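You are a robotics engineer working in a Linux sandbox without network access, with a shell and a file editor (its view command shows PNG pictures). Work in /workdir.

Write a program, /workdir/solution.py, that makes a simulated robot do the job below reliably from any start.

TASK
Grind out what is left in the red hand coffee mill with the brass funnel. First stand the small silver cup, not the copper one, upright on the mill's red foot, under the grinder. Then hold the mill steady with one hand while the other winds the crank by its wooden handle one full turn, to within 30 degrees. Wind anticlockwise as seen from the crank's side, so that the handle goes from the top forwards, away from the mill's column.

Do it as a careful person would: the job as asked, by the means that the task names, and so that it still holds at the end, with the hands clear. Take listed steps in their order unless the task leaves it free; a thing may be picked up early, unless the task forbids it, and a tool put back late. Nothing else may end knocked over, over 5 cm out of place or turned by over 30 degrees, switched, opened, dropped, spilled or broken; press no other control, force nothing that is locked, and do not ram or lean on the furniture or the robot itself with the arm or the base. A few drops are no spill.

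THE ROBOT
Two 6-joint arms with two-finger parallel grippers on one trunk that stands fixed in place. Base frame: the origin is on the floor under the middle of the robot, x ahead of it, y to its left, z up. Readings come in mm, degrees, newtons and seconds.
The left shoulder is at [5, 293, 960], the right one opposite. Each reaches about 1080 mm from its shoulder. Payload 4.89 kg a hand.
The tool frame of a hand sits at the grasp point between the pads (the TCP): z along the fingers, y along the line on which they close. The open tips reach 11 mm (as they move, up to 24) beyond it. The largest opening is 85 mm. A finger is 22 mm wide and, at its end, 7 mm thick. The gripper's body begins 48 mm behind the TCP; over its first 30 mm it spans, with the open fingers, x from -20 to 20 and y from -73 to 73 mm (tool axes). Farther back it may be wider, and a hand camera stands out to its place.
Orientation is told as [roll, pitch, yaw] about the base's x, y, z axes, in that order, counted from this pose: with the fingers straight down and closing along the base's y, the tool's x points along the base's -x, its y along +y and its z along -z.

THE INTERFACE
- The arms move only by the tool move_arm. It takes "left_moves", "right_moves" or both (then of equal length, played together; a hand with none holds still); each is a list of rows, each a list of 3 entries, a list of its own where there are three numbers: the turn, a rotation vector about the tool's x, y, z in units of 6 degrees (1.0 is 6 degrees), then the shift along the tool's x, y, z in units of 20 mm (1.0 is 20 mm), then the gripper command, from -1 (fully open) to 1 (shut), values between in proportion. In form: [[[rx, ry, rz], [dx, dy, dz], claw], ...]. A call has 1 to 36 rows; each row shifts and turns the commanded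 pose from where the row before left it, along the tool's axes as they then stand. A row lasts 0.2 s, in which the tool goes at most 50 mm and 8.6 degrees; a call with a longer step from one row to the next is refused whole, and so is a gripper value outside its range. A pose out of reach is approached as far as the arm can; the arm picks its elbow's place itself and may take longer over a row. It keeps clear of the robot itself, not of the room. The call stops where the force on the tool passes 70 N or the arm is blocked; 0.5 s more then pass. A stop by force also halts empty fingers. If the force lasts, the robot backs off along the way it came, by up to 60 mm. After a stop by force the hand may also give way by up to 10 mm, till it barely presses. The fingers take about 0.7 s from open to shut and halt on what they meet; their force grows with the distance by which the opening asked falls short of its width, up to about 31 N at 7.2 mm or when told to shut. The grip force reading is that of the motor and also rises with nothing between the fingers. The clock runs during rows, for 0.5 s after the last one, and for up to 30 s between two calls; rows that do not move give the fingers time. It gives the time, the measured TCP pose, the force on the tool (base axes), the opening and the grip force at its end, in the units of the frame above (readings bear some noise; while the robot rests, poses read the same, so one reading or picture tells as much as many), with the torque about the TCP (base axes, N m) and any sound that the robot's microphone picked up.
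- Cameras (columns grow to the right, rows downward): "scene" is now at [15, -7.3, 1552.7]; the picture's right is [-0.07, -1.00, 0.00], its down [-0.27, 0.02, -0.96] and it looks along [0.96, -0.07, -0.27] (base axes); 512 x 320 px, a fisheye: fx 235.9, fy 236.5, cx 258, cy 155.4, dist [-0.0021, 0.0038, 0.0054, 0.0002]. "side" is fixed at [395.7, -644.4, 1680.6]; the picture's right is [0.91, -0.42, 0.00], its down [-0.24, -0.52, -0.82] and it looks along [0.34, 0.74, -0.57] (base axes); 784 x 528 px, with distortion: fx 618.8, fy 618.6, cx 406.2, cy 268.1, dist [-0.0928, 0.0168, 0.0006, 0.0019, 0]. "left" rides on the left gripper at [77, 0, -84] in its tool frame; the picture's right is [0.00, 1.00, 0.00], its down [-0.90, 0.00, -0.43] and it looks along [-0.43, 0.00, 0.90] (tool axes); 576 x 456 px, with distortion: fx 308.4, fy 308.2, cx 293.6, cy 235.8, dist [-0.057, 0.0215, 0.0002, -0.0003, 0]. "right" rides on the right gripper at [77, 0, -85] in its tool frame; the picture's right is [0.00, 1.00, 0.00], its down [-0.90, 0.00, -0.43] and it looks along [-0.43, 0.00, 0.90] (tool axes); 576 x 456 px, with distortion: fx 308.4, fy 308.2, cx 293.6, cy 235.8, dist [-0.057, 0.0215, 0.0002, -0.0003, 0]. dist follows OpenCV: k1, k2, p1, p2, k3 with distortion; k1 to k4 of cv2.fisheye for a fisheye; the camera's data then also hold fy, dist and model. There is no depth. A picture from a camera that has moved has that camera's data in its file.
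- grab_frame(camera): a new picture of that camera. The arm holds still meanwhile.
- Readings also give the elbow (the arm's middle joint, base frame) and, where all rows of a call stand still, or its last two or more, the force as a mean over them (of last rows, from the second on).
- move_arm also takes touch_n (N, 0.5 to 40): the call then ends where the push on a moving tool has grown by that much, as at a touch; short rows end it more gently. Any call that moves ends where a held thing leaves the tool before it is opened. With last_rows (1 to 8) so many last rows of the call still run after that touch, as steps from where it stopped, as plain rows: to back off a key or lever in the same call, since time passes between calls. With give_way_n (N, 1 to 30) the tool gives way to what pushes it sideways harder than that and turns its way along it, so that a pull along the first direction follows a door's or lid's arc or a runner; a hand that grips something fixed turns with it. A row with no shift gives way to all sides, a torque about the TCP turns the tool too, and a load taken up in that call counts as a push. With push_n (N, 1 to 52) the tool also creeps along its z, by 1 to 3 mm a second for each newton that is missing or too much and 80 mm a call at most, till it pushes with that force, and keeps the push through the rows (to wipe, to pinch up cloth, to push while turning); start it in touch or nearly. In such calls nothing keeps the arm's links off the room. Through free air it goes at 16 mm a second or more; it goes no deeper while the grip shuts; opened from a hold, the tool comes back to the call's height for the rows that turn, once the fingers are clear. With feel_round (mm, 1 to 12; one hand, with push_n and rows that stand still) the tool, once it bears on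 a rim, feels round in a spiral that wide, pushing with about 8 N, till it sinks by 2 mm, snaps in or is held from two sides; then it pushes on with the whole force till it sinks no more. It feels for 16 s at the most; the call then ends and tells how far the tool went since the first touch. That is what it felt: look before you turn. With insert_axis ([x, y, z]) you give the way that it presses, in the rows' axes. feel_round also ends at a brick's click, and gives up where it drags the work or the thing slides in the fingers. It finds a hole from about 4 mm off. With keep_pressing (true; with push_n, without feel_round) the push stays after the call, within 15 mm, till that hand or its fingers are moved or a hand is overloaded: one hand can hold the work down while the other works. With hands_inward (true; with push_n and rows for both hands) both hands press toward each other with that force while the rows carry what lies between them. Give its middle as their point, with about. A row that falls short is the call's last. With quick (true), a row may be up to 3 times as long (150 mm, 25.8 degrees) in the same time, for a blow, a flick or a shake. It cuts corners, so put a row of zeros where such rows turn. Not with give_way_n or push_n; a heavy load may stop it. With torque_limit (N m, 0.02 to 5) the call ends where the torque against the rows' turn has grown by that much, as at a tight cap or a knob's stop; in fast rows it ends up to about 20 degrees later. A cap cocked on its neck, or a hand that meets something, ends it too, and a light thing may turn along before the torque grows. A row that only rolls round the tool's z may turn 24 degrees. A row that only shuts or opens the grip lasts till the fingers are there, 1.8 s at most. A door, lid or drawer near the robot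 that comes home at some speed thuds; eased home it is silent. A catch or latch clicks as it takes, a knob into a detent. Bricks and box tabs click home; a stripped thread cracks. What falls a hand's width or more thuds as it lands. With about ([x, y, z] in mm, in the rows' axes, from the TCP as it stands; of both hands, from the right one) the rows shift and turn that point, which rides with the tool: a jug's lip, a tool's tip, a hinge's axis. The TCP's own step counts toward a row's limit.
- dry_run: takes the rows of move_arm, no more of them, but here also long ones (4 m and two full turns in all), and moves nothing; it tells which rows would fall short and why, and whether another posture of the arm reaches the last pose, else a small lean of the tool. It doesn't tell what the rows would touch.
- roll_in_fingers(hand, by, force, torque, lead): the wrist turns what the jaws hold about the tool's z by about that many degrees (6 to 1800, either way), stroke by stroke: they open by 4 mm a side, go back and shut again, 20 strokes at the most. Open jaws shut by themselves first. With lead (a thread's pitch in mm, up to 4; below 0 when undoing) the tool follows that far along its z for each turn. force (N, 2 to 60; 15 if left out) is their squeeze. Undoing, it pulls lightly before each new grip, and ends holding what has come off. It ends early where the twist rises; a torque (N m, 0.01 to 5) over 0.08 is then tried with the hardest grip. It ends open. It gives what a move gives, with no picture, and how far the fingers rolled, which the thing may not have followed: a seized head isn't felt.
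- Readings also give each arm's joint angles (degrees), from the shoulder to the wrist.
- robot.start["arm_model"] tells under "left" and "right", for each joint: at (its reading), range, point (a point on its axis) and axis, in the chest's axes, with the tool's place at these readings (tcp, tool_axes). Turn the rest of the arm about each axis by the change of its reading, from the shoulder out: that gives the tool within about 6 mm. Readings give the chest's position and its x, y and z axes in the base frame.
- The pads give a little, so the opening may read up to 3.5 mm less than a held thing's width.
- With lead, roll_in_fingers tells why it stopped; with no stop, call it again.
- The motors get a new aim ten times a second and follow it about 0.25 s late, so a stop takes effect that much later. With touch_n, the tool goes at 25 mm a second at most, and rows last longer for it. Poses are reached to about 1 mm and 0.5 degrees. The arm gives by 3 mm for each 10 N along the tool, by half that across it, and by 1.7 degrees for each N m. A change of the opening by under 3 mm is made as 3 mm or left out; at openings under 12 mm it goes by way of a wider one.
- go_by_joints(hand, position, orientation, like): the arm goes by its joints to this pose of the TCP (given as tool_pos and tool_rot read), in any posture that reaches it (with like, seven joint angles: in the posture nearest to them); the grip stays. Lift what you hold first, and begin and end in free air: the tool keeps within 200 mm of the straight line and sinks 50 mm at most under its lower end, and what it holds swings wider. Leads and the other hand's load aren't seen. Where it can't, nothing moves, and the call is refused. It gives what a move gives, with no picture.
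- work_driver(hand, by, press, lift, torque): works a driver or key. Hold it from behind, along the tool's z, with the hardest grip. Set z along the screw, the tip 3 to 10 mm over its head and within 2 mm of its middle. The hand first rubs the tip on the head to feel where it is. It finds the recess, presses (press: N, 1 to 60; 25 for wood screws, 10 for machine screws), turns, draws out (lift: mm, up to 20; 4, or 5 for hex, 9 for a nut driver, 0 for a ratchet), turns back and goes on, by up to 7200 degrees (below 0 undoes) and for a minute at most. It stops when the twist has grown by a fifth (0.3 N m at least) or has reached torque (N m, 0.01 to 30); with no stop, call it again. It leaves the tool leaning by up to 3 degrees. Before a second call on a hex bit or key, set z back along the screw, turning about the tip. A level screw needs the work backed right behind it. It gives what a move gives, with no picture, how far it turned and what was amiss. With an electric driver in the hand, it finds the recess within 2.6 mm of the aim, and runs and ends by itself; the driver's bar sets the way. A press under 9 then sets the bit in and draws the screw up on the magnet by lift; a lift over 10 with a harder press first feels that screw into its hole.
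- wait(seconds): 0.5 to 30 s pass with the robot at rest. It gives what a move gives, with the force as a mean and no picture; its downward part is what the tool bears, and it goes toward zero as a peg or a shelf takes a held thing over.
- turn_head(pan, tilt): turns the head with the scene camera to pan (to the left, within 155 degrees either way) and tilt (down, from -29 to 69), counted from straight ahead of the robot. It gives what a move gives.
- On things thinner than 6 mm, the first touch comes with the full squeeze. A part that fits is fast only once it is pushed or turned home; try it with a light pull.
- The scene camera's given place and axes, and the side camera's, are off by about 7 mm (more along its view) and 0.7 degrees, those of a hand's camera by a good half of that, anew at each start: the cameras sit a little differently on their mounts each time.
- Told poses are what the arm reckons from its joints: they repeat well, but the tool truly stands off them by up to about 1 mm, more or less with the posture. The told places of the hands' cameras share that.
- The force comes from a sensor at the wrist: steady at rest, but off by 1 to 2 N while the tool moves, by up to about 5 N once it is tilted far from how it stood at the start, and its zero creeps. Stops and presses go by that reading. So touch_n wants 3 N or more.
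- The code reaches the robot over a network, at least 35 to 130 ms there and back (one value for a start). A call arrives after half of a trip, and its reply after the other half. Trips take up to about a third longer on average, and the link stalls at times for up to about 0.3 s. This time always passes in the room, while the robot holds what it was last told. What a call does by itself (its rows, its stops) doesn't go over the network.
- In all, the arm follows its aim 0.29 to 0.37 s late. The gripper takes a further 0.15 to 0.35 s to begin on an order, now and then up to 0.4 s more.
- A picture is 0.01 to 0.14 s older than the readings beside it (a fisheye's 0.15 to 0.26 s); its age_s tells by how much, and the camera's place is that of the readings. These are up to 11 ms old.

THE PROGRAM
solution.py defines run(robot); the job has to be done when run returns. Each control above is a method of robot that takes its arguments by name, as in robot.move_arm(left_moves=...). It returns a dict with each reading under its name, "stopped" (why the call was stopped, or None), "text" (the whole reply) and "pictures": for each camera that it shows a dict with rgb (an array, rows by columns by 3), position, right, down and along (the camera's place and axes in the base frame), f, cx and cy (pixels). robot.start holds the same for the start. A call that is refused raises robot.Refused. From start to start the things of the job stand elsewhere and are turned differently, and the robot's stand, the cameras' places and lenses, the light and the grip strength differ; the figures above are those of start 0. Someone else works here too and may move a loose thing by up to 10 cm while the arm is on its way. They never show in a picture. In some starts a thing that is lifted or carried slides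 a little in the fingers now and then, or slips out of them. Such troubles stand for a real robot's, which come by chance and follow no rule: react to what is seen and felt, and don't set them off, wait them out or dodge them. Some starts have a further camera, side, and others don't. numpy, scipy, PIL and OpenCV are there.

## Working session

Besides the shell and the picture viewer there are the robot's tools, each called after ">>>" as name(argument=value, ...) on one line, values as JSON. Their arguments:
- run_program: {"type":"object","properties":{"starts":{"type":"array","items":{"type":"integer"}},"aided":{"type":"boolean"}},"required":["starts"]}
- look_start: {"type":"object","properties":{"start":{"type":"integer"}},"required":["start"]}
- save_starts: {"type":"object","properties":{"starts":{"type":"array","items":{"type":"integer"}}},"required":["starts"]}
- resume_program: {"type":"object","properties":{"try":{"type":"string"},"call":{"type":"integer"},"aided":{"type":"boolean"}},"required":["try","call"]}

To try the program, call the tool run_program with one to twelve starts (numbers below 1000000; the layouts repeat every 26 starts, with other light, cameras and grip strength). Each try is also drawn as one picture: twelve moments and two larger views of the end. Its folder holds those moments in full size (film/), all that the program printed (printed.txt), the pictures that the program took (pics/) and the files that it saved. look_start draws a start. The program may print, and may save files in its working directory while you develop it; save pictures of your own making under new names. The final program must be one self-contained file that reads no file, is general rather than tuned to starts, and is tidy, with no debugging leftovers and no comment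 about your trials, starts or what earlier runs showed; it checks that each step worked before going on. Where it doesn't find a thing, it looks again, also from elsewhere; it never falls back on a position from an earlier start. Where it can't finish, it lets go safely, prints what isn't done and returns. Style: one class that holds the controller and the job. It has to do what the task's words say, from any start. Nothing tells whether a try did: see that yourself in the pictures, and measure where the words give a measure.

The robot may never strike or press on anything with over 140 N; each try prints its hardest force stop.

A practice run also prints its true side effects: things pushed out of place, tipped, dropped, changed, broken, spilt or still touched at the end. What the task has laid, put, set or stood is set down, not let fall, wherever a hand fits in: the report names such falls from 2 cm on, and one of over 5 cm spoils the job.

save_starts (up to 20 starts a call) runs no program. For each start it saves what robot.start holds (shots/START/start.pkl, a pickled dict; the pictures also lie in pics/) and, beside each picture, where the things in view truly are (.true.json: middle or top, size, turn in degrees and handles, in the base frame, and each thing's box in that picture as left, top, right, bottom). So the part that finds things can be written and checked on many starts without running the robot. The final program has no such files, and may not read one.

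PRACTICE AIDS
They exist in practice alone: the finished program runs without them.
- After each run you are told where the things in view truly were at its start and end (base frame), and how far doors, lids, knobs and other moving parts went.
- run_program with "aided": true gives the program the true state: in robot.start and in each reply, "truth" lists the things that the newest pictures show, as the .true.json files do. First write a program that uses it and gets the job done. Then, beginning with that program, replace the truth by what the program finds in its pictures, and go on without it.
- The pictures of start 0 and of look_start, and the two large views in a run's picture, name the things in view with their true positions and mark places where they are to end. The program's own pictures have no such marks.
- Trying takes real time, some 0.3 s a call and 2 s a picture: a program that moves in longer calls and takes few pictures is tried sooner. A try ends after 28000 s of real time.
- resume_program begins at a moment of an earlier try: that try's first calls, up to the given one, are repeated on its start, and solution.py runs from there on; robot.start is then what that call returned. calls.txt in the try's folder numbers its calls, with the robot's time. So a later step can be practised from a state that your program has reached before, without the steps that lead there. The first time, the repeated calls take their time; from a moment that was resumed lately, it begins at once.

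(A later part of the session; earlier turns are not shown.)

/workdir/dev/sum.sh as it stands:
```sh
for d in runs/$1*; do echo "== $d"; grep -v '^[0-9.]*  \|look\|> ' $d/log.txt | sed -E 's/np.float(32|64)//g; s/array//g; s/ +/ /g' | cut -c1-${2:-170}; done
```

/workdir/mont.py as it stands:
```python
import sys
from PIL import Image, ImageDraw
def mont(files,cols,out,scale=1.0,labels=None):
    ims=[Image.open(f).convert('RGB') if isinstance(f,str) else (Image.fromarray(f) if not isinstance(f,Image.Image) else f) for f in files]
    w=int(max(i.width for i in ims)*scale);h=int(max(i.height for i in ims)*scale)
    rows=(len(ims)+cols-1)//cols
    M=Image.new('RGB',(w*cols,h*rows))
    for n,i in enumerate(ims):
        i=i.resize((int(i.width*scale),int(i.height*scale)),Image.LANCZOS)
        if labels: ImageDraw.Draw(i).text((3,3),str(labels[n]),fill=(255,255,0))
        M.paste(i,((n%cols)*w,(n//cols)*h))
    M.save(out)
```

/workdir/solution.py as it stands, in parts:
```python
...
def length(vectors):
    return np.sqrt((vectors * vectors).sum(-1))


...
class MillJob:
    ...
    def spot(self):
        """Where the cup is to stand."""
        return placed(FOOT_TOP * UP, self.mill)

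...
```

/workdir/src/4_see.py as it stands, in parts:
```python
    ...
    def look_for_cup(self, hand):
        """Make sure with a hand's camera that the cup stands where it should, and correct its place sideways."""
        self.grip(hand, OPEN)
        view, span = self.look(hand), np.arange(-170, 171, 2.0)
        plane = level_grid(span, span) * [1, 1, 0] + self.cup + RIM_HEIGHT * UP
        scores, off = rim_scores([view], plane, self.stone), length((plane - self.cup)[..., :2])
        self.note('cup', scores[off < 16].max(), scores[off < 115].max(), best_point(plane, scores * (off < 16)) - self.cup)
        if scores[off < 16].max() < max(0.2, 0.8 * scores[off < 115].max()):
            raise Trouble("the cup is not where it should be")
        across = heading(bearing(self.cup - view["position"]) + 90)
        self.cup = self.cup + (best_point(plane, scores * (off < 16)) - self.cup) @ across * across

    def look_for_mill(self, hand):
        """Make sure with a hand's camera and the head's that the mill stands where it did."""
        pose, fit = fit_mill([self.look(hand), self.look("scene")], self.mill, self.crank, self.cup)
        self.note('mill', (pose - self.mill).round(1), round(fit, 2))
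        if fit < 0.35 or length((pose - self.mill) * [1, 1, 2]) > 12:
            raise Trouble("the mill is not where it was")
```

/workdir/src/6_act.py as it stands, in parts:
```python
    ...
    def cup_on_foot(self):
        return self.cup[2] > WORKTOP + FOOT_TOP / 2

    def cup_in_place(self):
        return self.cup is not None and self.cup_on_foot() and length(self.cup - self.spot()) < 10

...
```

View /workdir/start0/pics/000_side.png

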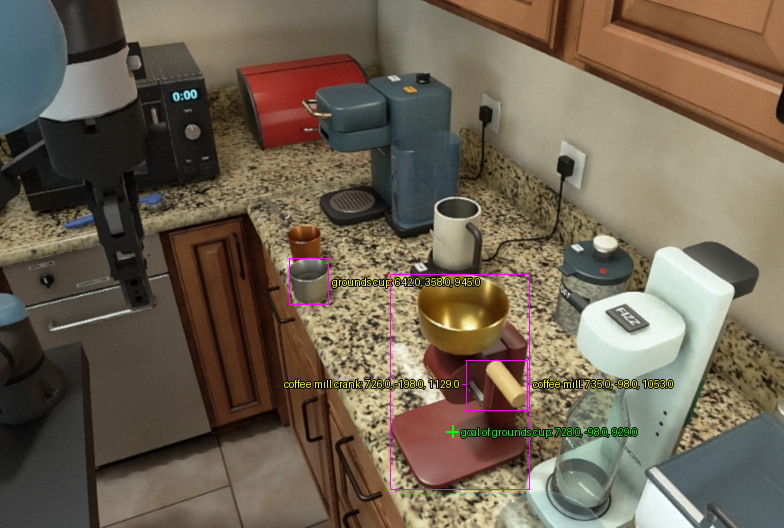

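```bash
cd /workdir && sh dev/sum.sh 017 200 | head -90; cat dev/vis.py | head -40
```

```text
== runs/017_start0
55.4 seen [ 728.4 -100. 269.2] 0.7853200883002207 2.0
55.4 cup [(0.57, ([641.8, 356.1, 975. ])), (0.02, ([647. , -84.9, 989. ]))]
55.4 stock [ 728.4 -100. 269.2] [641.8 356.1 915. ] 0.0 [ 614. -100.7 915. ] 0.30394827798343105
55.4 ('left', 45.0, (10.0), (-10.0), ([673.3, -90.3, 929. ]))
69.3 cup [(0.38, ([649.5, 357.6, 975. ]))]
97.3 cup [(0.36, ([ 716.8, -210.2, 975. ])), (0.36, ([672.5, -94.3, 989. ]))]
111.8 cup [(0.31, ([ 717.7, -216.9, 975. ])), (0.31, ([ 739.8, -101.6, 989. ]))]
111.8 TROUBLE no hand can push the cup under the grinder
160.5 seen [728.5 -99.9 268.9] 0.7387592487194081 2.0
160.5 cup [(0.45, ([ 818.9, -269. , 975. ])), (0.44, ([ 729.2, -100.6, 989. ]))]
160.5 stock [728.5 -99.9 268.9] [ 818.9 -269. 915. ] 0.0 [ 614. -100.7 915. ] 0.30394827798343105
160.5 TROUBLE no hand can bring the cup to the mill
208.6 seen [728.6 -99.9 269. ] 0.7410154021677124 2.0
208.6 cup [(0.46, ([ 819.1, -269.2, 975. ])), (0.45, ([729.2, -99. , 989. ]))]
208.6 stock [728.6 -99.9 269. ] [ 819.1 -269.2 915. ] 0.0 [ 614. -100.7 915. ] 0.30394827798343105
208.6 TROUBLE no hand can bring the cup to the mill
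208.6 end
== runs/017_start13
55.8 seen [831.7 -69.5 237.2] 0.829465731246627 2.0
55.8 cup [(0.63, ([799.2, 231.1, 975. ])), (0.02, ([ 867.2, -173. , 989. ]))]
55.8 stock [831.7 -69.5 237.2] [799.2 231.1 915. ] 0.0 [718. -70.5 915. ] 0.23635830927382176
55.8 ('left', 45.0, (-20.0), (-20.0), ([779.1, -50.3, 929. ]))
70.3 cup [(0.44, ([803.6, 231.5, 975. ]))]
97.6 cup [(0.33, ([ 817.8, -179.9, 975. ])), (0.41, ([782.5, -53.3, 989. ]))]
110.8 cup [(0.37, ([ 824.5, -187. , 975. ])), (0.36, ([840.4, -72.7, 989. ]))]
110.8 TROUBLE the cup is not where it was
158.6 seen [831.8 -69.5 237.5] 0.80878414568827 2.0
158.6 cup [(0.48, ([ 918.8, -267. , 975. ])), (0.51, ([832.8, -72. , 989. ]))]
158.6 stock [831.8 -69.5 237.5] [832.8 -72. 929. ] 0.0 [718. -70.5 915. ] 0.23635830927382176
158.6 115 left hold [-35. -43. 272.] az135 p55 w6 | * 0-75(psi-180 b-15) 75-135(psi60 b-30) 135-195(psi15 b-30) 195-255(psi0 b-60) 255-315(psi-45 b-60) 315-360(psi-90 b-60) *
173.4 mill [-1. 0.7 -0. ] 0.94
190.2 mill [-0.3 3.6 -1. ] 0.76
324.1 seen [831.9 -70. 237.8] 0.8143413007226237 361.3082759874143
324.1 cup [(0.48, ([ 919.2, -266.6, 975. ])), (0.49, ([832.8, -72.5, 989. ]))]
324.1 stock [831.9 -70. 237.8] [832.8 -72.5 929. ] 359.3082759874143 [718. -70.5 915. ] 0.23635830927382176
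324.1 end
== runs/017_start15
60.3 seen [770.5 349. 242.2] 0.8117839607201309 6.0
60.3 cup [(0.64, ([761.4, 602.2, 975. ])), (0.02, ([750.6, 282.2, 989. ]))]
60.3 stock [770.5 349. 242.2] [761.4 602.2 915. ] 6.0 [616. 351.5 915. ] -0.5560452195834636
60.3 ('left', 45.0, (-20.0), (-20.0), ([717.9, 368.1, 929. ]))
74.5 cup [(0.42, ([765. , 602.4, 975. ])), (0.0, None)]
100.5 cup [(0.23, ([746.1, 244.4, 975. ])), (0.42, ([718.1, 367.7, 989. ]))]
114.6 cup [(0.28, ([751.9, 240.1, 975. ])), (0.35, ([776.4, 345.8, 989. ]))]
114.6 TROUBLE the hands cannot reach the mill and its crank together
161.9 seen [770.5 348.9 242.1] 0.786449864498645 6.0
161.9 cup [(0.41, ([820.1, 132.3, 975. ])), (0.4, ([768.3, 347.8, 989. ]))]
161.9 stock [770.5 348.9 242.1] [820.1 132.3 915. ] 6.0 [616. 351.5 915. ] -0.5560452195834636
161.9 ('left', 36.0, (-20.0), (-20.0), ([717.9, 368. , 929. ]))
175.0 cup [(0.31, ([750.5, 159.2, 975. ])), (0.0, ([825.6, 288.6, 989. ]))]
175.0 TROUBLE the cup is not where it was
225.8 seen [770.6 349. 242.1] 0.7892449755567627 6.0
225.8 cup [(0.41, ([820. , 132.5, 975. ])), (0.39, ([768.5, 347.8, 989. ]))]
225.8 stock [770.6 349. 242.1] [820. 132.5 915. ] 6.0 [616. 351.5 915. ] -0.5560452195834636
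225.8 ('left', 36.0, (-20.0), (-20.0), ([718. , 368.2, 929. ]))
238.1 cup [(0.33, ([750.5, 159.1, 975. ])), (0.0, ([827. , 288.6, 989. ]))]
238.1 TROUBLE the cup is not where it was
238.1 end
== runs/017_start2
51.8 seen [832. 3.9 166.7] 0.7808870116156283 -2.0
51.8 cup [(0.57, ([850.8, 251.8, 975. ])), (0.03, ([744.9, -66.5, 989. ]))]
51.8 stock [832. 3.9 166.7] [850.8 251.8 915. ] 0.0 [714. 0. 915.] 0.0
51.8 ('left', 45.0, (-40.0), (-50.0), ([796. , 46.8, 929. ]))
66.7 cup [(0.47, ([852.4, 254. , 975. ])), (0.04, ([800.9, 97.1, 989. ]))]
89.9 cup [(0.14, ([650.2, 73.2, 975. ])), (0.44, ([800.9, 39.8, 989. ]))]
103.2 cup [(0.0, None), (0.39, ([837. , -2.1, 989. ]))]
103.2 83 right hold [-11. 54. 273.] az-165 p65 w6 | * 0-60(psi-150 b0) 60-180(psi-150 b30) 180-300(psi150 b30) 300-360(psi150 b0) *
119.3 mill [ 0.7 2.6 -0.3] 0.58
133.6 mill [ 7.6 -3.2 -2.8] 0.61
246.1 seen [832.2 3.9 166.6] 0.7293274531422271 359.1299719791237
246.1 cup [(0.45, ([ 918.7, -360.6, 975. ])), (0.29, ([830.5, 2.1, 989. ]))]
246.1 stock [832.2 3.9 166.6] [ 918.7 -360.6 915. ] 359.1299719791237 [714. 0. 915.] 0.0
246.1 TROUBLE no hand can bring the cup to the mill
291.2 seen [832.4 3.8 166.6] 0.7364085667215815 359.1299719791237
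291.2 cup [(0.41, ([ 918.1, -361.4, 975. ])), (0.29, ([830.7, 3. , 989. ]))]
291.2 stock [832.4 3.8 166.6] [ 918.1 -361.4 915. ] 359.1299719791237 [714. 0. 915.] 0.0
291.2 TROUBLE no hand can bring the cup to the mill
291.2 end
== runs/017_start20
54.7 seen [882.7 -13.5 241.1] 0.887308533916849 0.0
54.7 cup [(0.58, ([714.6, 279.7, 975. ])), (0.01, ([802.7, -52.7, 989. ]))]
54.7 stock [882.7 -13.5 241.1] [714.6 279.7 915. ] 0.0 [664. -18.9 915. ] -0.28732894152503846
54.7 ('left', 45.0, (0.0), (0.0), ([826.7, -13.5, 929. ]))
68.3 cup [(0.44, ([719.4, 280.4, 975. ]))]
94.0 cup [(0.06, ([985.5, 17.4, 975. ])), (0.49, ([827.2, -13.9, 989. ]))]
107.1 cup [(0.17, ([1038. , 16.4, 975. ])), (0.42, ([889. , -14.4, 989. ]))]
107.1 136 left hold [-55. -5. 272.] az90 p55 w6 | * 0-45(psi30 b75) 45-105(psi-30 b75) 105-150(psi-90 b75) 150-195(psi-135 b75) 195-240(psi-165 b75) 240-270(psi165 b75) 270-315(psi135 b75) 315-360(psi
117.7 mill [-0.6 1. 1. ] 0.64
129.4 mill [-1.3 2.2 -0.1] 0.73
import json, sys, glob
import numpy as np, cv2
from PIL import Image, ImageDraw
sys.path.insert(0,'/workdir')
from mont import mont
def load(f):
    c=json.load(open(f.replace('.png','.json')))
    for k in('position','right','down','along','dist'): c[k]=np.array(c[k],float)
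    c['rgb']=np.array(Image.open(f).convert('RGB')); return c
def project(c,P):
    P=np.asarray(P,float)-c['position']
    x,y,z=P@c['right'],P@c['down'],P@c['along']; d=c['dist']
    if c['model']=='fisheye':
        r=np.hypot(x,y)+1e-9; t=np.arctan2(r,z); t2=t*t
        s=t*(1+t2*(d[0]+t2*(d[1]+t2*(d[2]+t2*d[3]))))/r
        return np.stack([c['cx']+c['f']*x*s,c['cy']+c['fy']*y*s],-1)
    z=np.maximum(z,1e-3);x=x/z;y=y/z;r2=np.minimum(x*x+y*y,4)
    k=1+r2*(d[0]+r2*(d[1]+r2*d[4]))
    return np.stack([c['cx']+c['f']*(x*k+2*d[2]*x*y+d[3]*(r2+2*x*x)),c['cy']+c['fy']*(y*k+d[2]*(r2+2*y*y)+2*d[3]*x*y)],-1)
def ortho(c,o,a,b,ra,rb,res=0.5,grid=20,gamma=1.0):
    A=np.arange(ra[0],ra[1],res);B=np.arange(rb[1],rb[0],-res)
    P=np.array(o,float)+A[None,:,None]*np.array(a,float)+B[:,None,None]*np.array(b,float)
    uv=project(c,P).astype(np.float32)
    im=cv2.remap(c['rgb'],uv[...,0],uv[...,1],cv2.INTER_CUBIC)
    im=Image.fromarray((255*(im/255.)**gamma).astype(np.uint8))
    if grid:
        d=ImageDraw.Draw(im,'RGBA')
        for v in range(int(np.ceil(ra[0]/grid))*grid,int(ra[1]),grid):
            d.line([((v-ra[0])/res,0),((v-ra[0])/res,im.height)],fill=(0,255,255,70)); d.text(((v-ra[0])/res+1,0),str(v),fill=(0,0,255))
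        for v in range(int(np.ceil(rb[0]/grid))*grid,int(rb[1]),grid):
            d.line([(0,(rb[1]-v)/res),(im.width,(rb[1]-v)/res)],fill=(0,255,255,70)); d.text((0,(rb[1]-v)/res),str(v),fill=(0,0,255))
    return im
def truth(s):
    T={}
    for f in sorted(glob.glob(f'/workdir/shots/{s%26}/pics/*.true.json')):
        for t in json.load(open(f))['things']: T[t['name']]=t
    m=np.array(T['coffee mill foot']['top'][:2]); h=np.array(T['coffee mill crank']['handles'][0][:2])
    y0=T['coffee mill']['yaw']; y1=np.degrees(np.arctan2(*(h-m)[::-1]))
    return np.array([*m,y0+0.4*((y1-y0+180)%360-180)]),np.array(T['grounds cup']['centre'][:2])
```

```bash
cd /workdir && python - <<'E'
import re
p='src/4_see.py'; s=open(p).read()
s=s.replace("""        if scores[off < 16].max() < max(0.2, 0.8 * scores[off < 115].max()):""","""        if scores[off < 16].max() < max(0.2, 0.8 * scores[off < (70 if self.cup_on_foot() else 115)].max()):""")
s=s.replace("length((pose - self.mill) * [1, 1, 2]) > 12","length((pose - self.mill) * [1, 1, 2]) > 16")
open(p,'w').write(s)
p='src/6_act.py'; s=open(p).read()
s=s.replace("length(self.cup - self.spot()) < 10","length(self.cup - self.spot()) < 12")
open(p,'w').write(s)
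E
cat src/*.py dev/d2.py > solution.py && python -c "import solution"
```

```text
(no output)
```

>>> run_program(starts=[27,29,32,33,34,37,40,42,43,44,45,47])

```text
start 27: the program ran to its end; ended at 235 s after 106 calls; force stops 0; side effects: grounds cup tipped; picture: runs/018_start27/film.png
truly, at the start (base frame, mm): grounds cup middle [882.0, 42.0, 945.0], turned 52.0 degrees; coffee mill foot top [723.0, -25.0, 929.0], turned -176.0 degrees; coffee mill middle [724.0, -33.0, 1053.0], turned -176.0 degrees; coffee mill crank middle [624.0, -33.0, 1129.0], turned to -0.0 degrees (shut 0.0, open 360.0)
truly, at the end (base frame, mm): grounds cup middle [670.0, -29.0, 965.0], turned 49.0 degrees; coffee mill foot top [710.0, -39.0, 929.0], turned -171.0 degrees; coffee mill middle [711.0, -47.0, 1053.0], turned -171.0 degrees; coffee mill crank middle [612.0, -56.0, 1129.0], turned to -2.1 degrees (shut 0.0, open 360.0); tea cabinet top drawer middle [826.0, 0.0, 778.0], slid to 0.0 (shut 0.0, open 420.0); carbonating bottle middle [835.0, -270.0, 1045.0], turned -90.0 degrees; frother jug middle [950.0, 285.0, 1005.0], turned -90.0 degrees; soda maker head middle [845.0, -269.0, 1226.0], slid to 0.7 (shut 0.0, open 41.0); water pitcher middle [675.0, -417.0, 1010.0], turned -90.0 degrees; fizz button middle [835.0, -270.0, 1254.0], slid to -0.0 (shut 0.0, open 2.0); copper bean cup middle [670.0, 479.0, 950.0], turned 180.0 degrees; soda maker middle [885.0, -270.0, 1105.0], turned -90.0 degrees; canister vent button middle [1080.0, 88.0, 1068.0], slid to -0.0 (shut 0.0, open 2.0)
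truly, parts that move: coffee mill crank turns from 0 (shut) to 360 (open) degrees: -0 at the start, -2.1 to -0 on the way, -2.1 at the end; brewer lid turns from 0 (shut) to 95 (open) degrees: -0 at the start, -0 to -0 on the way, -0 at the end; fizz button slides from 0 (shut) to 2 (open) mm: -0 at the start, -0 to -0 on the way, -0 at the end; soda maker head slides from 0 (shut) to 41 (open) mm: 0.7 at the start, 0.7 to 0.7 on the way, 0.7 at the end; ice maker lid turns from 0 (shut) to 92 (open) degrees: -0 at the start, -0 to -0 on the way, -0 at the end; ice maker power button slides from 0 (shut) to 2 (open) mm: -0 at the start, -0 to -0 on the way, -0 at the end; canister vent button slides from 0 (shut) to 2 (open) mm: -0 at the start, -0 to -0 on the way, -0 at the end; frother button slides from 0 (shut) to 2 (open) mm: -0 at the start, -0 to -0 on the way, -0 at the end
the cup is not between the fingers
the cup is not where it should be
the cup is not where it should be
Not done: the crank has not been wound one full turn

start 29: the program ran to its end; ended at 330 s after 161 calls; force stops 0; side effects: none; picture: runs/018_start29/film.png
truly, at the start (base frame, mm): grounds cup middle [800.0, 300.0, 945.0], turned 118.0 degrees; coffee mill foot top [848.0, -6.0, 929.0], turned -168.0 degrees; coffee mill middle [850.0, -14.0, 1053.0], turned -168.0 degrees; coffee mill crank middle [751.0, -26.0, 1129.0], turned to -0.0 degrees (shut 0.0, open 360.0)
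truly, at the end (base frame, mm): grounds cup middle [848.0, -9.0, 959.0], turned 117.0 degrees; coffee mill foot top [848.0, -6.0, 929.0], turned -168.0 degrees; coffee mill middle [849.0, -14.0, 1053.0], turned -168.0 degrees; coffee mill crank middle [751.0, -27.0, 1129.0], turned to 359.1 degrees (shut 0.0, open 360.0)
truly, parts that move: coffee mill crank turns from 0 (shut) to 360 (open) degrees: -0 at the start, -0 to 359.1 on the way, 359.1 at the end; brewer lid turns from 0 (shut) to 95 (open) degrees: -0 at the start, -0 to -0 on the way, -0 at the end; brew button slides from 0 (shut) to 2 (open) mm: -0 at the start, -0 to -0 on the way, -0 at the end; fizz button slides from 0 (shut) to 2 (open) mm: -0 at the start, -0 to -0 on the way, -0 at the end; soda maker head slides from 0 (shut) to 41 (open) mm: 0.7 at the start, 0.7 to 0.7 on the way, 0.7 at the end; ice maker lid turns from 0 (shut) to 92 (open) degrees: -0 at the start, -0 to -0 on the way, -0 at the end; frother button slides from 0 (shut) to 2 (open) mm: -0 at the start, -0 to -0 on the way, -0 at the end; pod cabinet drawer slides from 0 (shut) to 420 (open) mm: 0 at the start, 0 to 0 on the way, 0 at the end
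the cup is not between the fingers

start 32: the program ran to its end; ended at 230 s after 110 calls; force stops 0; side effects: none; picture: runs/018_start32/film.png
truly, at the start (base frame, mm): grounds cup middle [658.0, 72.0, 945.0], turned -84.0 degrees; coffee mill foot top [833.0, -29.0, 929.0], turned 173.0 degrees; coffee mill middle [832.0, -37.0, 1053.0], turned 173.0 degrees; coffee mill crank middle [734.0, -18.0, 1129.0], turned to -0.0 degrees (shut 0.0, open 360.0)
truly, at the end (base frame, mm): grounds cup middle [823.0, -51.0, 959.0], turned -85.0 degrees; coffee mill foot top [833.0, -29.0, 929.0], turned 173.0 degrees; coffee mill middle [832.0, -37.0, 1053.0], turned 173.0 degrees; coffee mill crank middle [734.0, -18.0, 1129.0], turned to -0.0 degrees (shut 0.0, open 360.0); water pitcher middle [675.0, -417.0, 1010.0], turned -90.0 degrees
truly, parts that move: coffee mill crank turns from 0 (shut) to 360 (open) degrees: -0 at the start, -0 to -0 on the way, -0 at the end; brewer lid turns from 0 (shut) to 95 (open) degrees: -0 at the start, -0 to -0 on the way, -0 at the end; fizz button slides from 0 (shut) to 2 (open) mm: -0 at the start, -0 to -0 on the way, -0 at the end; soda maker head slides from 0 (shut) to 41 (open) mm: 0.7 at the start, 0.7 to 0.7 on the way, 0.7 at the end; ice maker lid turns from 0 (shut) to 92 (open) degrees: -0 at the start, -0 to -0 on the way, -0 at the end; ice maker power button slides from 0 (shut) to 2 (open) mm: -0 at the start, -0 to -0 on the way, -0 at the end; frother button slides from 0 (shut) to 2 (open) mm: -0 at the start, -0 to -0 on the way, -0 at the end; tea cabinet top drawer slides from 0 (shut) to 420 (open) mm: 0 at the start, 0 to 0 on the way, 0 at the end
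the cup slipped or caught on its way
the cup is not where it should be
no hand can push the cup under the grinder
Not done: the silver cup does not stand under the grinder; the crank has not been wound one full turn

start 33: the program ran to its end; ended at 263 s after 129 calls; force stops 0; side effects: none; picture: runs/018_start33/film.png
truly, at the start (base frame, mm): grounds cup middle [709.0, 168.0, 945.0], turned 113.0 degrees; coffee mill foot top [810.0, -151.0, 929.0], turned 164.0 degrees; coffee mill middle [808.0, -159.0, 1053.0], turned 164.0 degrees; coffee mill crank middle [714.0, -125.0, 1129.0], turned to -0.0 degrees (shut 0.0, open 360.0)
truly, at the end (base frame, mm): grounds cup middle [810.0, -153.0, 959.0], turned 42.0 degrees; coffee mill foot top [810.0, -151.0, 929.0], turned 165.0 degrees; coffee mill middle [808.0, -159.0, 1053.0], turned 165.0 degrees; coffee mill crank middle [714.0, -125.0, 1129.0], turned to 359.3 degrees (shut 0.0, open 360.0)
truly, parts that move: coffee mill crank turns from 0 (shut) to 360 (open) degrees: -0 at the start, -0.8 to 359.3 on the way, 359.3 at the end; brewer lid turns from 0 (shut) to 95 (open) degrees: -0 at the start, -0 to -0 on the way, -0 at the end; fizz button slides from 0 (shut) to 2 (open) mm: -0 at the start, -0 to -0 on the way, -0 at the end; soda maker head slides from 0 (shut) to 41 (open) mm: 0.7 at the start, 0.7 to 0.7 on the way, 0.7 at the end; ice maker lid turns from 0 (shut) to 92 (open) degrees: -0 at the start, -0 to -0 on the way, -0 at the end; frother button slides from 0 (shut) to 2 (open) mm: -0 at the start, -0 to -0 on the way, -0 at the end; pod cabinet drawer slides from 0 (shut) to 420 (open) mm: 0 at the start, 0 to 0 on the way, 0 at the end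; brew button slides from 0 (shut) to 2 (open) mm: -0 at the start, -0 to -0 on the way, -0 at the end

start 34: the program ran to its end; ended at 254 s after 126 calls; force stops 0; side effects: none; picture: runs/018_start34/film.png
truly, at the start (base frame, mm): grounds cup middle [757.0, 306.0, 945.0], turned -89.0 degrees; coffee mill foot top [748.0, -95.0, 929.0], turned -141.0 degrees; coffee mill middle [753.0, -101.0, 1053.0], turned -141.0 degrees; coffee mill crank middle [671.0, -158.0, 1129.0], turned to -0.0 degrees (shut 0.0, open 360.0)
truly, at the end (base frame, mm): grounds cup middle [749.0, -96.0, 959.0], turned -100.0 degrees; coffee mill foot top [748.0, -95.0, 929.0], turned -141.0 degrees; coffee mill middle [753.0, -101.0, 1053.0], turned -141.0 degrees; coffee mill crank middle [671.0, -158.0, 1129.0], turned to 360.0 degrees (shut 0.0, open 360.0)
truly, parts that move: coffee mill crank turns from 0 (shut) to 360 (open) degrees: -0 at the start, -0.3 to 360 on the way, 360 at the end; brewer lid turns from 0 (shut) to 95 (open) degrees: -0 at the start, -0 to -0 on the way, -0 at the end; fizz button slides from 0 (shut) to 2 (open) mm: -0 at the start, -0 to -0 on the way, -0 at the end; soda maker head slides from 0 (shut) to 41 (open) mm: 0.7 at the start, 0.7 to 0.7 on the way, 0.7 at the end; ice maker lid turns from 0 (shut) to 92 (open) degrees: -0 at the start, -0 to -0 on the way, -0 at the end; frother button slides from 0 (shut) to 2 (open) mm: -0 at the start, -0 to -0 on the way, -0 at the end; pod cabinet drawer slides from 0 (shut) to 420 (open) mm: 0 at the start, 0 to 0 on the way, 0 at the end; brew button slides from 0 (shut) to 2 (open) mm: -0 at the start, -0 to -0 on the way, -0 at the end

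start 37: the program ran to its end; ended at 258 s after 131 calls; force stops 0; side effects: none; picture: runs/018_start37/film.png
truly, at the start (base frame, mm): grounds cup middle [843.0, 51.0, 945.0], turned -8.0 degrees; coffee mill foot top [720.0, -266.0, 929.0], turned -176.0 degrees; coffee mill middle [720.0, -274.0, 1053.0], turned -176.0 degrees; coffee mill crank middle [621.0, -274.0, 1129.0], turned to -0.0 degrees (shut 0.0, open 360.0)
truly, at the end (base frame, mm): grounds cup middle [720.0, -267.0, 959.0], turned -29.0 degrees; coffee mill foot top [720.0, -266.0, 929.0], turned -176.0 degrees; coffee mill middle [721.0, -274.0, 1053.0], turned -176.0 degrees; coffee mill crank middle [621.0, -273.0, 1129.0], turned to 360.0 degrees (shut 0.0, open 360.0)
truly, parts that move: coffee mill crank turns from 0 (shut) to 360 (open) degrees: -0 at the start, -0 to 360 on the way, 360 at the end; fizz button slides from 0 (shut) to 2 (open) mm: -0 at the start, -0 to -0 on the way, -0 at the end; soda maker head slides from 0 (shut) to 41 (open) mm: 0.7 at the start, 0.7 to 0.7 on the way, 0.7 at the end; ice maker lid turns from 0 (shut) to 92 (open) degrees: -0 at the start, -0 to -0 on the way, -0 at the end; ice maker power button slides from 0 (shut) to 2 (open) mm: -0 at the start, -0 to -0 on the way, -0 at the end; frother button slides from 0 (shut) to 2 (open) mm: -0 at the start, -0 to -0 on the way, -0 at the end; brewer lid turns from 0 (shut) to 95 (open) degrees: -0 at the start, -0 to -0 on the way, -0 at the end; tea cabinet top drawer slides from 0 (shut) to 420 (open) mm: 0 at the start, 0 to 0 on the way, 0 at the end

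start 40: the program ran to its end; ended at 326 s after 156 calls; force stops 0; side effects: none; picture: runs/018_start40/film.png
truly, at the start (base frame, mm): grounds cup middle [926.0, 95.0, 945.0], turned 81.0 degrees; coffee mill foot top [836.0, -61.0, 929.0], turned -102.0 degrees; coffee mill middle [843.0, -63.0, 1053.0], turned -102.0 degrees; coffee mill crank middle [815.0, -158.0, 1129.0], turned to -0.0 degrees (shut 0.0, open 360.0)
truly, at the end (base frame, mm): grounds cup middle [839.0, -62.0, 959.0], turned 52.0 degrees; coffee mill foot top [836.0, -61.0, 929.0], turned -102.0 degrees; coffee mill middle [843.0, -63.0, 1053.0], turned -102.0 degrees; coffee mill crank middle [816.0, -159.0, 1129.0], turned to 359.1 degrees (shut 0.0, open 360.0)
truly, parts that move: coffee mill crank turns from 0 (shut) to 360 (open) degrees: -0 at the start, -0 to 359.1 on the way, 359.1 at the end; brewer lid turns from 0 (shut) to 95 (open) degrees: -0 at the start, -0 to -0 on the way, -0 at the end; brew button slides from 0 (shut) to 2 (open) mm: -0 at the start, -0 to -0 on the way, -0 at the end; fizz button slides from 0 (shut) to 2 (open) mm: -0 at the start, -0 to -0 on the way, -0 at the end; soda maker head slides from 0 (shut) to 41 (open) mm: 0.7 at the start, 0.7 to 0.7 on the way, 0.7 at the end; ice maker lid turns from 0 (shut) to 92 (open) degrees: -0 at the start, -0 to -0 on the way, -0 at the end; ice maker power button slides from 0 (shut) to 2 (open) mm: -0 at the start, -0 to -0 on the way, -0 at the end; frother button slides from 0 (shut) to 2 (open) mm: -0 at the start, -0 to -0 on the way, -0 at the end
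the fingers met something on their way to the cup

start 42: the program ran to its end; ended at 316 s after 155 calls; force stops 0; side effects: none; picture: runs/018_start42/film.png
truly, at the start (base frame, mm): grounds cup middle [816.0, 245.0, 945.0], turned -135.0 degrees; coffee mill foot top [886.0, -139.0, 929.0], turned -129.0 degrees; coffee mill middle [892.0, -144.0, 1053.0], turned -129.0 degrees; coffee mill crank middle [823.0, -216.0, 1129.0], turned to -0.0 degrees (shut 0.0, open 360.0)
truly, at the end (base frame, mm): grounds cup middle [887.0, -142.0, 959.0], turned -137.0 degrees; coffee mill foot top [886.0, -139.0, 929.0], turned -129.0 degrees; coffee mill middle [892.0, -144.0, 1053.0], turned -129.0 degrees; coffee mill crank middle [824.0, -217.0, 1129.0], turned to 359.4 degrees (shut 0.0, open 360.0)
truly, parts that move: coffee mill crank turns from 0 (shut) to 360 (open) degrees: -0 at the start, -1 to 359.4 on the way, 359.4 at the end; brewer lid turns from 0 (shut) to 95 (open) degrees: -0 at the start, -0 to -0 on the way, -0 at the end; fizz button slides from 0 (shut) to 2 (open) mm: -0 at the start, -0 to -0 on the way, -0 at the end; soda maker head slides from 0 (shut) to 41 (open) mm: 0.7 at the start, 0.7 to 0.7 on the way, 0.7 at the end; ice maker lid turns from 0 (shut) to 92 (open) degrees: -0 at the start, -0 to -0 on the way, -0 at the end; ice maker power button slides from 0 (shut) to 2 (open) mm: -0 at the start, -0 to -0 on the way, -0 at the end; frother button slides from 0 (shut) to 2 (open) mm: -0 at the start, -0 to -0 on the way, -0 at the end; pod cabinet drawer slides from 0 (shut) to 420 (open) mm: 0 at the start, 0 to 0 on the way, 0 at the end
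the cup is not between the fingers

start 43: the program ran to its end; ended at 204 s after 100 calls; force stops 0; side effects: none; picture: runs/018_start43/film.png
truly, at the start (base frame, mm): grounds cup middle [780.0, 295.0, 945.0], turned 2.0 degrees; coffee mill foot top [797.0, 9.0, 929.0], turned -177.0 degrees; coffee mill middle [797.0, 2.0, 1053.0], turned -177.0 degrees; coffee mill crank middle [698.0, 4.0, 1129.0], turned to -0.0 degrees (shut 0.0, open 360.0)
truly, at the end (base frame, mm): grounds cup middle [812.0, 17.0, 959.0], turned 5.0 degrees; coffee mill foot top [797.0, 9.0, 929.0], turned -177.0 degrees; coffee mill middle [797.0, 2.0, 1053.0], turned -177.0 degrees; coffee mill crank middle [698.0, 4.0, 1129.0], turned to -0.0 degrees (shut 0.0, open 360.0)
truly, parts that move: coffee mill crank turns from 0 (shut) to 360 (open) degrees: -0 at the start, -0 to -0 on the way, -0 at the end; brewer lid turns from 0 (shut) to 95 (open) degrees: -0 at the start, -0 to -0 on the way, -0 at the end; microwave time dial turns from 0 (shut) to 330 (open) degrees: -0 at the start, -0 to -0 on the way, -0 at the end; brew button slides from 0 (shut) to 2 (open) mm: -0 at the start, -0 to -0 on the way, -0 at the end; soda maker head slides from 0 (shut) to 41 (open) mm: 0.7 at the start, 0.7 to 0.7 on the way, 0.7 at the end; fizz button slides from 0 (shut) to 2 (open) mm: -0 at the start, -0 to -0 on the way, -0 at the end; frother button slides from 0 (shut) to 2 (open) mm: -0 at the start, -0 to -0 on the way, -0 at the end; pod cabinet drawer slides from 0 (shut) to 420 (open) mm: 0 at the start, 0 to 0 on the way, 0 at the end
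no hand can push the cup under the grinder
no hand can push the cup under the grinder
no hand can push the cup under the grinder
Not done: the silver cup does not stand under the grinder; the crank has not been wound one full turn

start 44: the program ran to its end; ended at 248 s after 122 calls; force stops 0; side effects: none; picture: runs/018_start44/film.png
truly, at the start (base frame, mm): grounds cup middle [904.0, 47.0, 945.0], turned -25.0 degrees; coffee mill foot top [847.0, -146.0, 929.0], turned -146.0 degrees; coffee mill middle [851.0, -153.0, 1053.0], turned -146.0 degrees; coffee mill crank middle [765.0, -202.0, 1129.0], turned to -0.0 degrees (shut 0.0, open 360.0)
truly, at the end (base frame, mm): grounds cup middle [850.0, -147.0, 959.0], turned -29.0 degrees; coffee mill foot top [847.0, -146.0, 929.0], turned -146.0 degrees; coffee mill middle [851.0, -153.0, 1053.0], turned -146.0 degrees; coffee mill crank middle [764.0, -202.0, 1129.0], turned to 360.3 degrees (shut 0.0, open 360.0)
truly, parts that move: coffee mill crank turns from 0 (shut) to 360 (open) degrees: -0 at the start, -0.1 to 360.3 on the way, 360.3 at the end; brewer lid turns from 0 (shut) to 95 (open) degrees: -0 at the start, -0 to -0 on the way, -0 at the end; fizz button slides from 0 (shut) to 2 (open) mm: -0 at the start, -0 to -0 on the way, -0 at the end; soda maker head slides from 0 (shut) to 41 (open) mm: 0.7 at the start, 0.7 to 0.7 on the way, 0.7 at the end; ice maker lid turns from 0 (shut) to 92 (open) degrees: -0 at the start, -0 to -0 on the way, -0 at the end; ice maker power button slides from 0 (shut) to 2 (open) mm: -0 at the start, -0 to -0 on the way, -0 at the end; frother button slides from 0 (shut) to 2 (open) mm: -0 at the start, -0 to -0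 on the way, -0 at the end; tea cabinet top drawer slides from 0 (shut) to 420 (open) mm: 0 at the start, 0 to 0 on the way, 0 at the end

start 45: the program ran to its end; ended at 251 s after 128 calls; force stops 0; side effects: none; picture: runs/018_start45/film.png
truly, at the start (base frame, mm): grounds cup middle [795.0, -50.0, 945.0], turned 170.0 degrees; coffee mill foot top [954.0, -51.0, 929.0], turned 179.0 degrees; coffee mill middle [954.0, -59.0, 1053.0], turned 179.0 degrees; coffee mill crank middle [855.0, -50.0, 1129.0], turned to -0.0 degrees (shut 0.0, open 360.0)
truly, at the end (base frame, mm): grounds cup middle [955.0, -52.0, 959.0], turned 164.0 degrees; coffee mill foot top [954.0, -51.0, 929.0], turned 179.0 degrees; coffee mill middle [954.0, -59.0, 1053.0], turned 179.0 degrees; coffee mill crank middle [855.0, -50.0, 1129.0], turned to 359.9 degrees (shut 0.0, open 360.0)
truly, parts that move: coffee mill crank turns from 0 (shut) to 360 (open) degrees: -0 at the start, -0.2 to 359.9 on the way, 359.9 at the end; brewer lid turns from 0 (shut) to 95 (open) degrees: -0 at the start, -0 to -0 on the way, -0 at the end; fizz button slides from 0 (shut) to 2 (open) mm: -0 at the start, -0 to -0 on the way, -0 at the end; soda maker head slides from 0 (shut) to 41 (open) mm: 0.7 at the start, 0.7 to 0.7 on the way, 0.7 at the end; ice maker lid turns from 0 (shut) to 92 (open) degrees: -0 at the start, -0 to -0 on the way, -0 at the end; ice maker power button slides from 0 (shut) to 2 (open) mm: -0 at the start, -0 to -0 on the way, -0 at the end; tea cabinet top drawer slides from 0 (shut) to 420 (open) mm: 0 at the start, 0 to 0 on the way, 0 at the end; frother button slides from 0 (shut) to 2 (open) mm: -0 at the start,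 -0 to -0 on the way, -0 at the end

start 47: the program ran to its end; ended at 256 s after 126 calls; force stops 0; side effects: none; picture: runs/018_start47/film.png
truly, at the start (base frame, mm): grounds cup middle [871.0, 248.0, 945.0], turned -21.0 degrees; coffee mill foot top [801.0, -132.0, 929.0], turned -144.0 degrees; coffee mill middle [805.0, -138.0, 1053.0], turned -144.0 degrees; coffee mill crank middle [720.0, -190.0, 1129.0], turned to -0.0 degrees (shut 0.0, open 360.0)
truly, at the end (base frame, mm): grounds cup middle [802.0, -136.0, 959.0], turned -28.0 degrees; coffee mill foot top [801.0, -132.0, 929.0], turned -144.0 degrees; coffee mill middle [805.0, -138.0, 1053.0], turned -144.0 degrees; coffee mill crank middle [720.0, -190.0, 1129.0], turned to 360.6 degrees (shut 0.0, open 360.0)
truly, parts that move: coffee mill crank turns from 0 (shut) to 360 (open) degrees: -0 at the start, -0.1 to 360.6 on the way, 360.6 at the end; brewer lid turns from 0 (shut) to 95 (open) degrees: -0 at the start, -0 to -0 on the way, -0 at the end; fizz button slides from 0 (shut) to 2 (open) mm: -0 at the start, -0 to -0 on the way, -0 at the end; soda maker head slides from 0 (shut) to 41 (open) mm: 0.7 at the start, 0.7 to 0.7 on the way, 0.7 at the end; ice maker lid turns from 0 (shut) to 92 (open) degrees: -0 at the start, -0 to -0 on the way, -0 at the end; ice maker power button slides from 0 (shut) to 2 (open) mm: -0 at the start, -0 to -0 on the way, -0 at the end; frother button slides from 0 (shut) to 2 (open) mm: -0 at the start, -0 to -0 on the way, -0 at the end; pod cabinet drawer slides from 0 (shut) to 420 (open) mm: 0 at the start, 0 to 0 on the way, 0 at the end
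```

```bash
cd /workdir && for s in 27 32; do echo == $s; grep -v '^[0-9.]* look [0-9]* \(left\|right\)$' runs/018_start$s/log.txt | sed -E 's/np.float(32|64)//g; s/array//g; s/ +/ /g' | cut -c1-200; done
```

```text
== 27
0.0 > take_stock
0.0 look 0 scene
7.3 look 1 scene
55.1 seen [722.7 -25.8 184. ] 0.7653167185877466 0.0
55.1 on foot 0.022460146
55.1 on worktop 0.5152884 0.33572784
55.1 stock [722.7 -25.8 184. ] [879.5 41.8 915. ] 0.0 [608. -8.6 915. ] -0.8069294551023743
55.1 > fetch_cup
55.1 > plan_cup
55.1 ('left', 45.0, (-50.0), (-50.0), ([686.7, 17.1, 929. ]))
55.1 grip 85 left [ 383.6 366.7 1320.5] F [ 0. -0.3 -0.6] T [0.04, -0.01, 0.02] w 85.2 0.1 | F [ 0.2 0.6 -0.2] w 85.2 
70.5 grip 85 left [ 835.2 93.6 1075.5] F [ 2.1 -1.2 -2.9] T [-0.17, 0.03, -0.09] w 85.2 0.0 | F [0.3 0.1 0. ] w 85.2 
70.5 cup 0.39695534 0.39695534 [ 2.3 0.3 61. ]
78.3 move err [ 0.6 -0.7 0.4] left [879.7 44.7 951.4] F [ 2.2 -1.3 -3.3] T [-0.19, 0.01, -0.1] w 85.2 0.1 | F [0.5 0.1 0.1] w 85.2 
79.8 grip 66 left [879.7 44.8 951.4] F [ 2.3 -1.4 -3.3] T [-0.18, 0.02, -0.1] w 66.4 0.1 | F [0.3 0.3 0. ] w 85.2 
81.3 grip 85 left [879.7 44.8 951.4] F [ 2.2 -1.4 -3.3] T [-0.17, 0.01, -0.08] w 85.2 0.0 | F [0.3 0.3 0.1] w 85.2 
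84.2 move err [ 0. 0.3 -0.5] left [ 834.6 98.5 1030.9] F [ 2.2 -1.3 -3.7] T [-0.2, -0.01, -0.11] w 85.2 0.1 | F [ 0.2 0.2 -0.1] w 85.2 
84.2 TROUBLE the cup is not between the fingers
84.2 > take_stock
91.4 look 13 scene
129.7 seen [722.7 -26.1 184.1] 0.7660788381742739 0.0
129.7 on foot 0.025481915
129.7 on worktop 0.5151642 0.3390578
129.7 stock [722.7 -26.1 184.1] [963.5 82.4 915. ] 0.0 [608. -8.6 915. ] -0.8069294551023743
129.7 > fetch_cup
129.7 > plan_cup
129.7 ('left', 45.0, (-30.0), (-30.0), ([674.2, 1.9, 929. ]))
129.7 grip 85 left [ 385.9 368.5 1320.3] F [ 0.4 -0.6 -0.7] T [0.06, 0.03, 0.01] w 85.2 0.1 | F [ 0.4 0.6 -0.6] w 85.2 
142.6 grip 85 left [ 904.3 117.5 1075.8] F [ 1.9 -1.7 -3. ] T [-0.04, -0.06, 0.04] w 85.2 0.0 | F [ 0.4 0.9 -0.3] w 85.2 
142.6 cup 0.49047175 0.49047175 [-1.2 0.6 61. ]
150.3 move err [-0.3 -0.4 0.4] left [960.6 83.5 951.4] F [ 1.4 -1.8 -2.7] T [-0.03, -0.07, 0.06] w 85.2 0.1 | F [ 0.6 0.5 -0.3] w 85.2 
151.6 grip 66 left [960.4 83.5 951.7] F [ 1. -1.9 -2.1] T [0.01, -0.11, 0.09] w 77.6 29.6 | F [ 0. 0.6 -0.3] w 85.2 
158.3 move err [-0.9 2.5 -0.7] left [562.4 68.4 962.3] F [ 2.3 -1.6 -3.6] T [-0.03, 0.01, -0.01] w 78.4 29.9 | F [ 0.3 0.7 -0.2] w 85.2 
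164.6 move err [-0.3 0.2 0.5] left [671.3 3.6 976.5] F [ 1.2 -1.6 -3.6] T [-0.05, -0.08, 0.05] w 78.4 29.8 | F [ 0.1 0.7 -0.3] w 85.2 
166.5 move err [ 0. 0. 23.2] left [671.3 3.6 968.2] F [ 2. -1.4 -2.3] T [0.0, -0.04, 0.02] w 78.4 30.2 | F [ 0.3 0.7 -0.1] w 85.2 stopped in row 7 (left hand): the force on the tool changed by as much
167.9 grip 85 left [671.3 3.6 968.2] F [ 1.8 -1.7 -2.6] T [-0.01, -0.04, 0.02] w 85.2 0.0 | F [ 0.5 0.5 -0.1] w 85.2 
170.8 move err [-0.2 -0.2 -0.2] left [ 610.6 38.7 1048. ] F [ 1.7 -1.8 -3.4] T [-0.05, -0.11, 0.04] w 85.2 0.1 | F [ 0.3 0.8 -0.3] w 85.2 
170.8 grip 85 left [ 610.6 38.7 1048. ] F [ 1.7 -1.8 -3.4] T [-0.05, -0.11, 0.04] w 85.2 0.1 | F [ 0.3 0.8 -0.3] w 85.2 
170.8 cup 0.15493168 0.17006476 [ 9.1 -11.2 61. ]
170.8 TROUBLE the cup is not where it should be
170.8 > take_stock
176.3 look 26 scene
214.5 seen [708.9 -40.1 188.8] 0.7155440414507772 -2.0
214.5 on foot 0.21203215
214.5 stock [708.9 -40.1 188.8] [679.9 -1.6 929. ] 0.0 [608. -8.6 915. ] -0.8069294551023743
214.5 > centre_cup
220.6 grip 34 left [ 383.8 367.3 1321.2] F [ 0.4 -0.5 -0.5] T [0.04, 0.04, 0.01] w 33.6 0.1 | F [ 0.4 0.7 -0.9] w 85.2 
230.4 move err [0.5 0.1 0.5] left [677.3 2.7 970.1] F [ 2.2 -1.3 -3.4] T [-0.2, 0.01, -0.13] w 33.6 0.1 | F [ 0.3 0.7 -0.6] w 85.2 
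230.4 grip 34 left [677.3 2.7 970.1] F [ 2.2 -1.3 -3.4] T [-0.2, 0.01, -0.13] w 33.6 0.1 | F [ 0.3 0.7 -0.6] w 85.2 
233.3 move err [ 0. -0.3 0.5] left [ 635.2 58.3 1050.6] F [ 2.3 -1.9 -3.6] T [-0.16, 0.01, -0.1] w 33.6 0.1 | F [ 0.2 0.7 -0.8] w 85.2 
234.9 grip 85 left [ 635.2 58.2 1050.6] F [ 2.3 -1.6 -3.5] T [-0.16, 0.02, -0.12] w 85.2 0.0 | F [-0.1 0.8 -0.8] w 85.2 
234.9 cup 0.06518346 0.18842363 [ 5.6 13.3 61. ]
234.9 TROUBLE the cup is not where it should be
234.9 end
== 32
0.0 > take_stock
0.0 look 0 scene
6.9 look 1 scene
55.3 seen [833.6 -31.8 173. ] 0.8673890608875129 0.0
55.3 on foot 0.019548334
55.3 on worktop 0.5553801 0.22384724
55.3 stock [833.6 -31.8 173. ] [656.8 70.3 915. ] 0.0 [612. -37.1 915. ] -0.8271245781612729
55.3 > fetch_cup
55.3 > plan_cup
55.3 ('left', 45.0, (-50.0), (-50.0), ([797.6, 11.1, 929. ]))
55.3 grip 85 left [ 386.5 367.8 1319. ] F [0.2 0.4 0.4] T [-0.04, 0.06, -0.01] w 85.2 0.1 | F [ 0.3 -0.2 0. ] w 85.2 
69.4 grip 85 left [ 613.6 124.5 1075.3] F [-1.1 -0.5 1.5] T [0.16, 0.0, 0.16] w 85.2 0.1 | F [ 0.7 -0.4 -0.1] w 85.2 
69.4 cup 0.4801326 0.4801326 [ 4.2 -1. 61. ]
77.1 move err [-0.2 -0.9 0.1] left [656.6 73.4 951.1] F [-1.3 -0.3 1.3] T [0.12, -0.01, 0.16] w 85.2 0.0 | F [ 0.6 -0.4 0.1] w 85.2 
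79.0 grip 66 left [656.7 73.5 951.2] F [-1.2 -0.2 1.3] T [0.15, -0.06, 0.19] w 75.6 24.5 | F [ 0.4 -0.4 0.2] w 85.2 
80.9 move err [-0.5 0.4 0.7] left [714.8 109.5 963.7] F [-0.9 -1.7 4.5] T [0.26, 0.13, 0.24] w 75.6 25.9 | F [ 0.3 -0.2 -0.2] w 85.2 
85.7 move err [-27.3 33.7 2.9] left [768.4 47.1 978.9] F [-0.6 -0.9 1.4] T [0.22, 0.0, 0.16] w 75.6 25.9 | F [ 0.5 -0.6 -0.2] w 85.2 stopped in row 12 (left hand): the force on the tool changed by as 
86.9 move err [-0.4 0.3 33.7] left [768. 47.4 978.7] F [-1.7 -0.9 1.2] T [0.23, -0.06, 0.23] w 75.6 25.9 | F [ 0.4 -0.6 -0.5] w 85.2 stopped in row 3 (left hand): the force on the tool changed by as m
88.2 grip 85 left [768. 47.4 978.7] F [-1.4 -1.2 1.2] T [0.24, -0.04, 0.23] w 85.2 0.1 | F [ 0.4 -0.6 -0.2] w 85.2 
91.1 move err [0.7 0.2 0.1] left [ 722.9 100.5 1058.8] F [-0.5 -0.3 1.3] T [0.14, 0.04, 0.1] w 85.2 0.1 | F [ 0.5 -0.7 -0.2] w 85.2 
91.1 TROUBLE the cup slipped or caught on its way
91.1 > take_stock
96.5 look 13 scene
135.6 seen [833.5 -31.9 173. ] 0.7963246554364471 -2.0
135.6 on foot 0.019493092
135.6 on worktop 0.4418592 0.23900071
135.6 stock [833.5 -31.9 173. ] [753.7 63.5 915. ] 0.0 [612. -37.1 915. ] -0.8271245781612729
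135.6 > fetch_cup
135.6 > plan_cup
135.6 ('left', 45.0, (-50.0), (-50.0), ([797.5, 11. , 929. ]))
135.6 grip 85 left [ 385.9 368.5 1320.5] F [ 0.8 -0.2 0.7] T [0.03, 0.15, 0.02] w 85.2 0.1 | F [ 1.1 -0.4 0.5] w 85.2 
146.0 grip 85 left [ 709.4 115. 1076.3] F [-1.6 0.7 1.1] T [0.03, -0.08, 0.13] w 85.2 0.0 | F [ 0.8 -0.9 0.1] w 85.2 
146.0 cup 0.2818084 0.2818084 [-1.1 3.6 61. ]
153.7 move err [ 0.2 -0.7 0.8] left [753.2 66.1 951.8] F [-1.5 -0.5 1. ] T [0.12, -0.06, 0.2] w 85.2 0.1 | F [ 0.8 -0.8 -0.2] w 85.2 
155.7 grip 66 left [753.3 66.2 951.5] F [-1.3 -0.9 0.5] T [0.13, -0.09, 0.2] w 74.8 24.2 | F [ 0.5 -0.8 -0.1] w 85.2 
157.6 move err [0.5 0.5 0.4] left [715.8 109.5 963.4] F [-0.9 -0.7 0.7] T [0.2, 0.02, 0.15] w 74.8 24.1 | F [ 0.6 -0.6 -0.1] w 85.2 
163.8 move err [ 0.1 0.2 -0.1] left [795.7 13.5 975.9] F [-1.8 -0.7 -0.6] T [0.08, -0.15, 0.23] w 74.8 23.9 | F [ 0.7 -0.6 0.3] w 85.2 
166.0 move err [ 0.2 0.2 20.4] left [795.9 13.7 965.4] F [-0.1 -0.8 1.5] T [0.18, 0.05, 0.14] w 74.8 23.9 | F [ 0.6 -0.6 -0.2] w 85.2 stopped in row 8 (left hand): the force on the tool changed by as 
167.3 grip 85 left [795.9 13.8 965.4] F [-0.5 -0.5 1.2] T [0.15, 0.04, 0.14] w 84.8 0.0 | F [ 0.7 -0.8 -0.1] w 85.2 
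170.2 move err [-0.5 -0.5 -0.2] left [ 750.6 67. 1045.2] F [-1.4 -0.6 0. ] T [0.08, -0.13, 0.2] w 84.8 0.1 | F [ 0.2 -0.8 -0.1] w 85.2 
170.2 grip 85 left [ 750.6 67. 1045.2] F [-1.4 -0.6 0. ] T [0.08, -0.13, 0.2] w 84.8 0.1 | F [ 0.2 -0.8 -0.1] w 85.2 
170.2 cup 0.3956753 0.3956753 [ 7.5 -8.8 61. ]
170.2 > centre_cup
172.4 grip 34 left [ 750.7 67. 1045.7] F [-1.4 -0.4 0.2] T [0.06, -0.14, 0.19] w 34.4 0.0 | F [ 0.8 -0.7 -0.2] w 85.2 
180.0 move err [-0.2 -0.7 0.2] left [798.9 8.2 969.8] F [-1.1 -0.8 0.6] T [0.16, -0.05, 0.18] w 34.4 0.1 | F [ 0.5 -0.6 0.1] w 85.2 
180.0 grip 34 left [798.9 8.2 969.8] F [-1.1 -0.8 0.6] T [0.16, -0.05, 0.18] w 34.4 0.1 | F [ 0.5 -0.6 0.1] w 85.2 
182.9 move err [0.6 0.5 0.2] left [ 754.5 62.3 1050. ] F [-0.8 -0.7 0.6] T [0.12, -0.02, 0.15] w 34.4 0.2 | F [ 0.7 -0.7 0. ] w 85.2 
184.8 grip 85 left [ 754.5 62.1 1050.1] F [-1.1 -0.9 0.6] T [0.15, -0.04, 0.18] w 84.8 0.1 | F [ 0.6 -0.3 -0.1] w 85.2 
184.8 cup 0.16479188 0.47049865 [ 1.8 -12. 61. ]
184.8 TROUBLE the cup is not where it should be
184.8 > take_stock
190.7 look 27 scene
229.6 seen [833.9 -32. 172.9] 0.8397761953204476 -2.0
229.6 on foot 0.44956648
229.6 stock [833.9 -32. 172.9] [817.8 -53.2 929. ] 0.0 [612. -37.1 915. ] -0.8271245781612729
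229.6 > centre_cup
229.6 TROUBLE no hand can push the cup under the grinder
229.6 end
```

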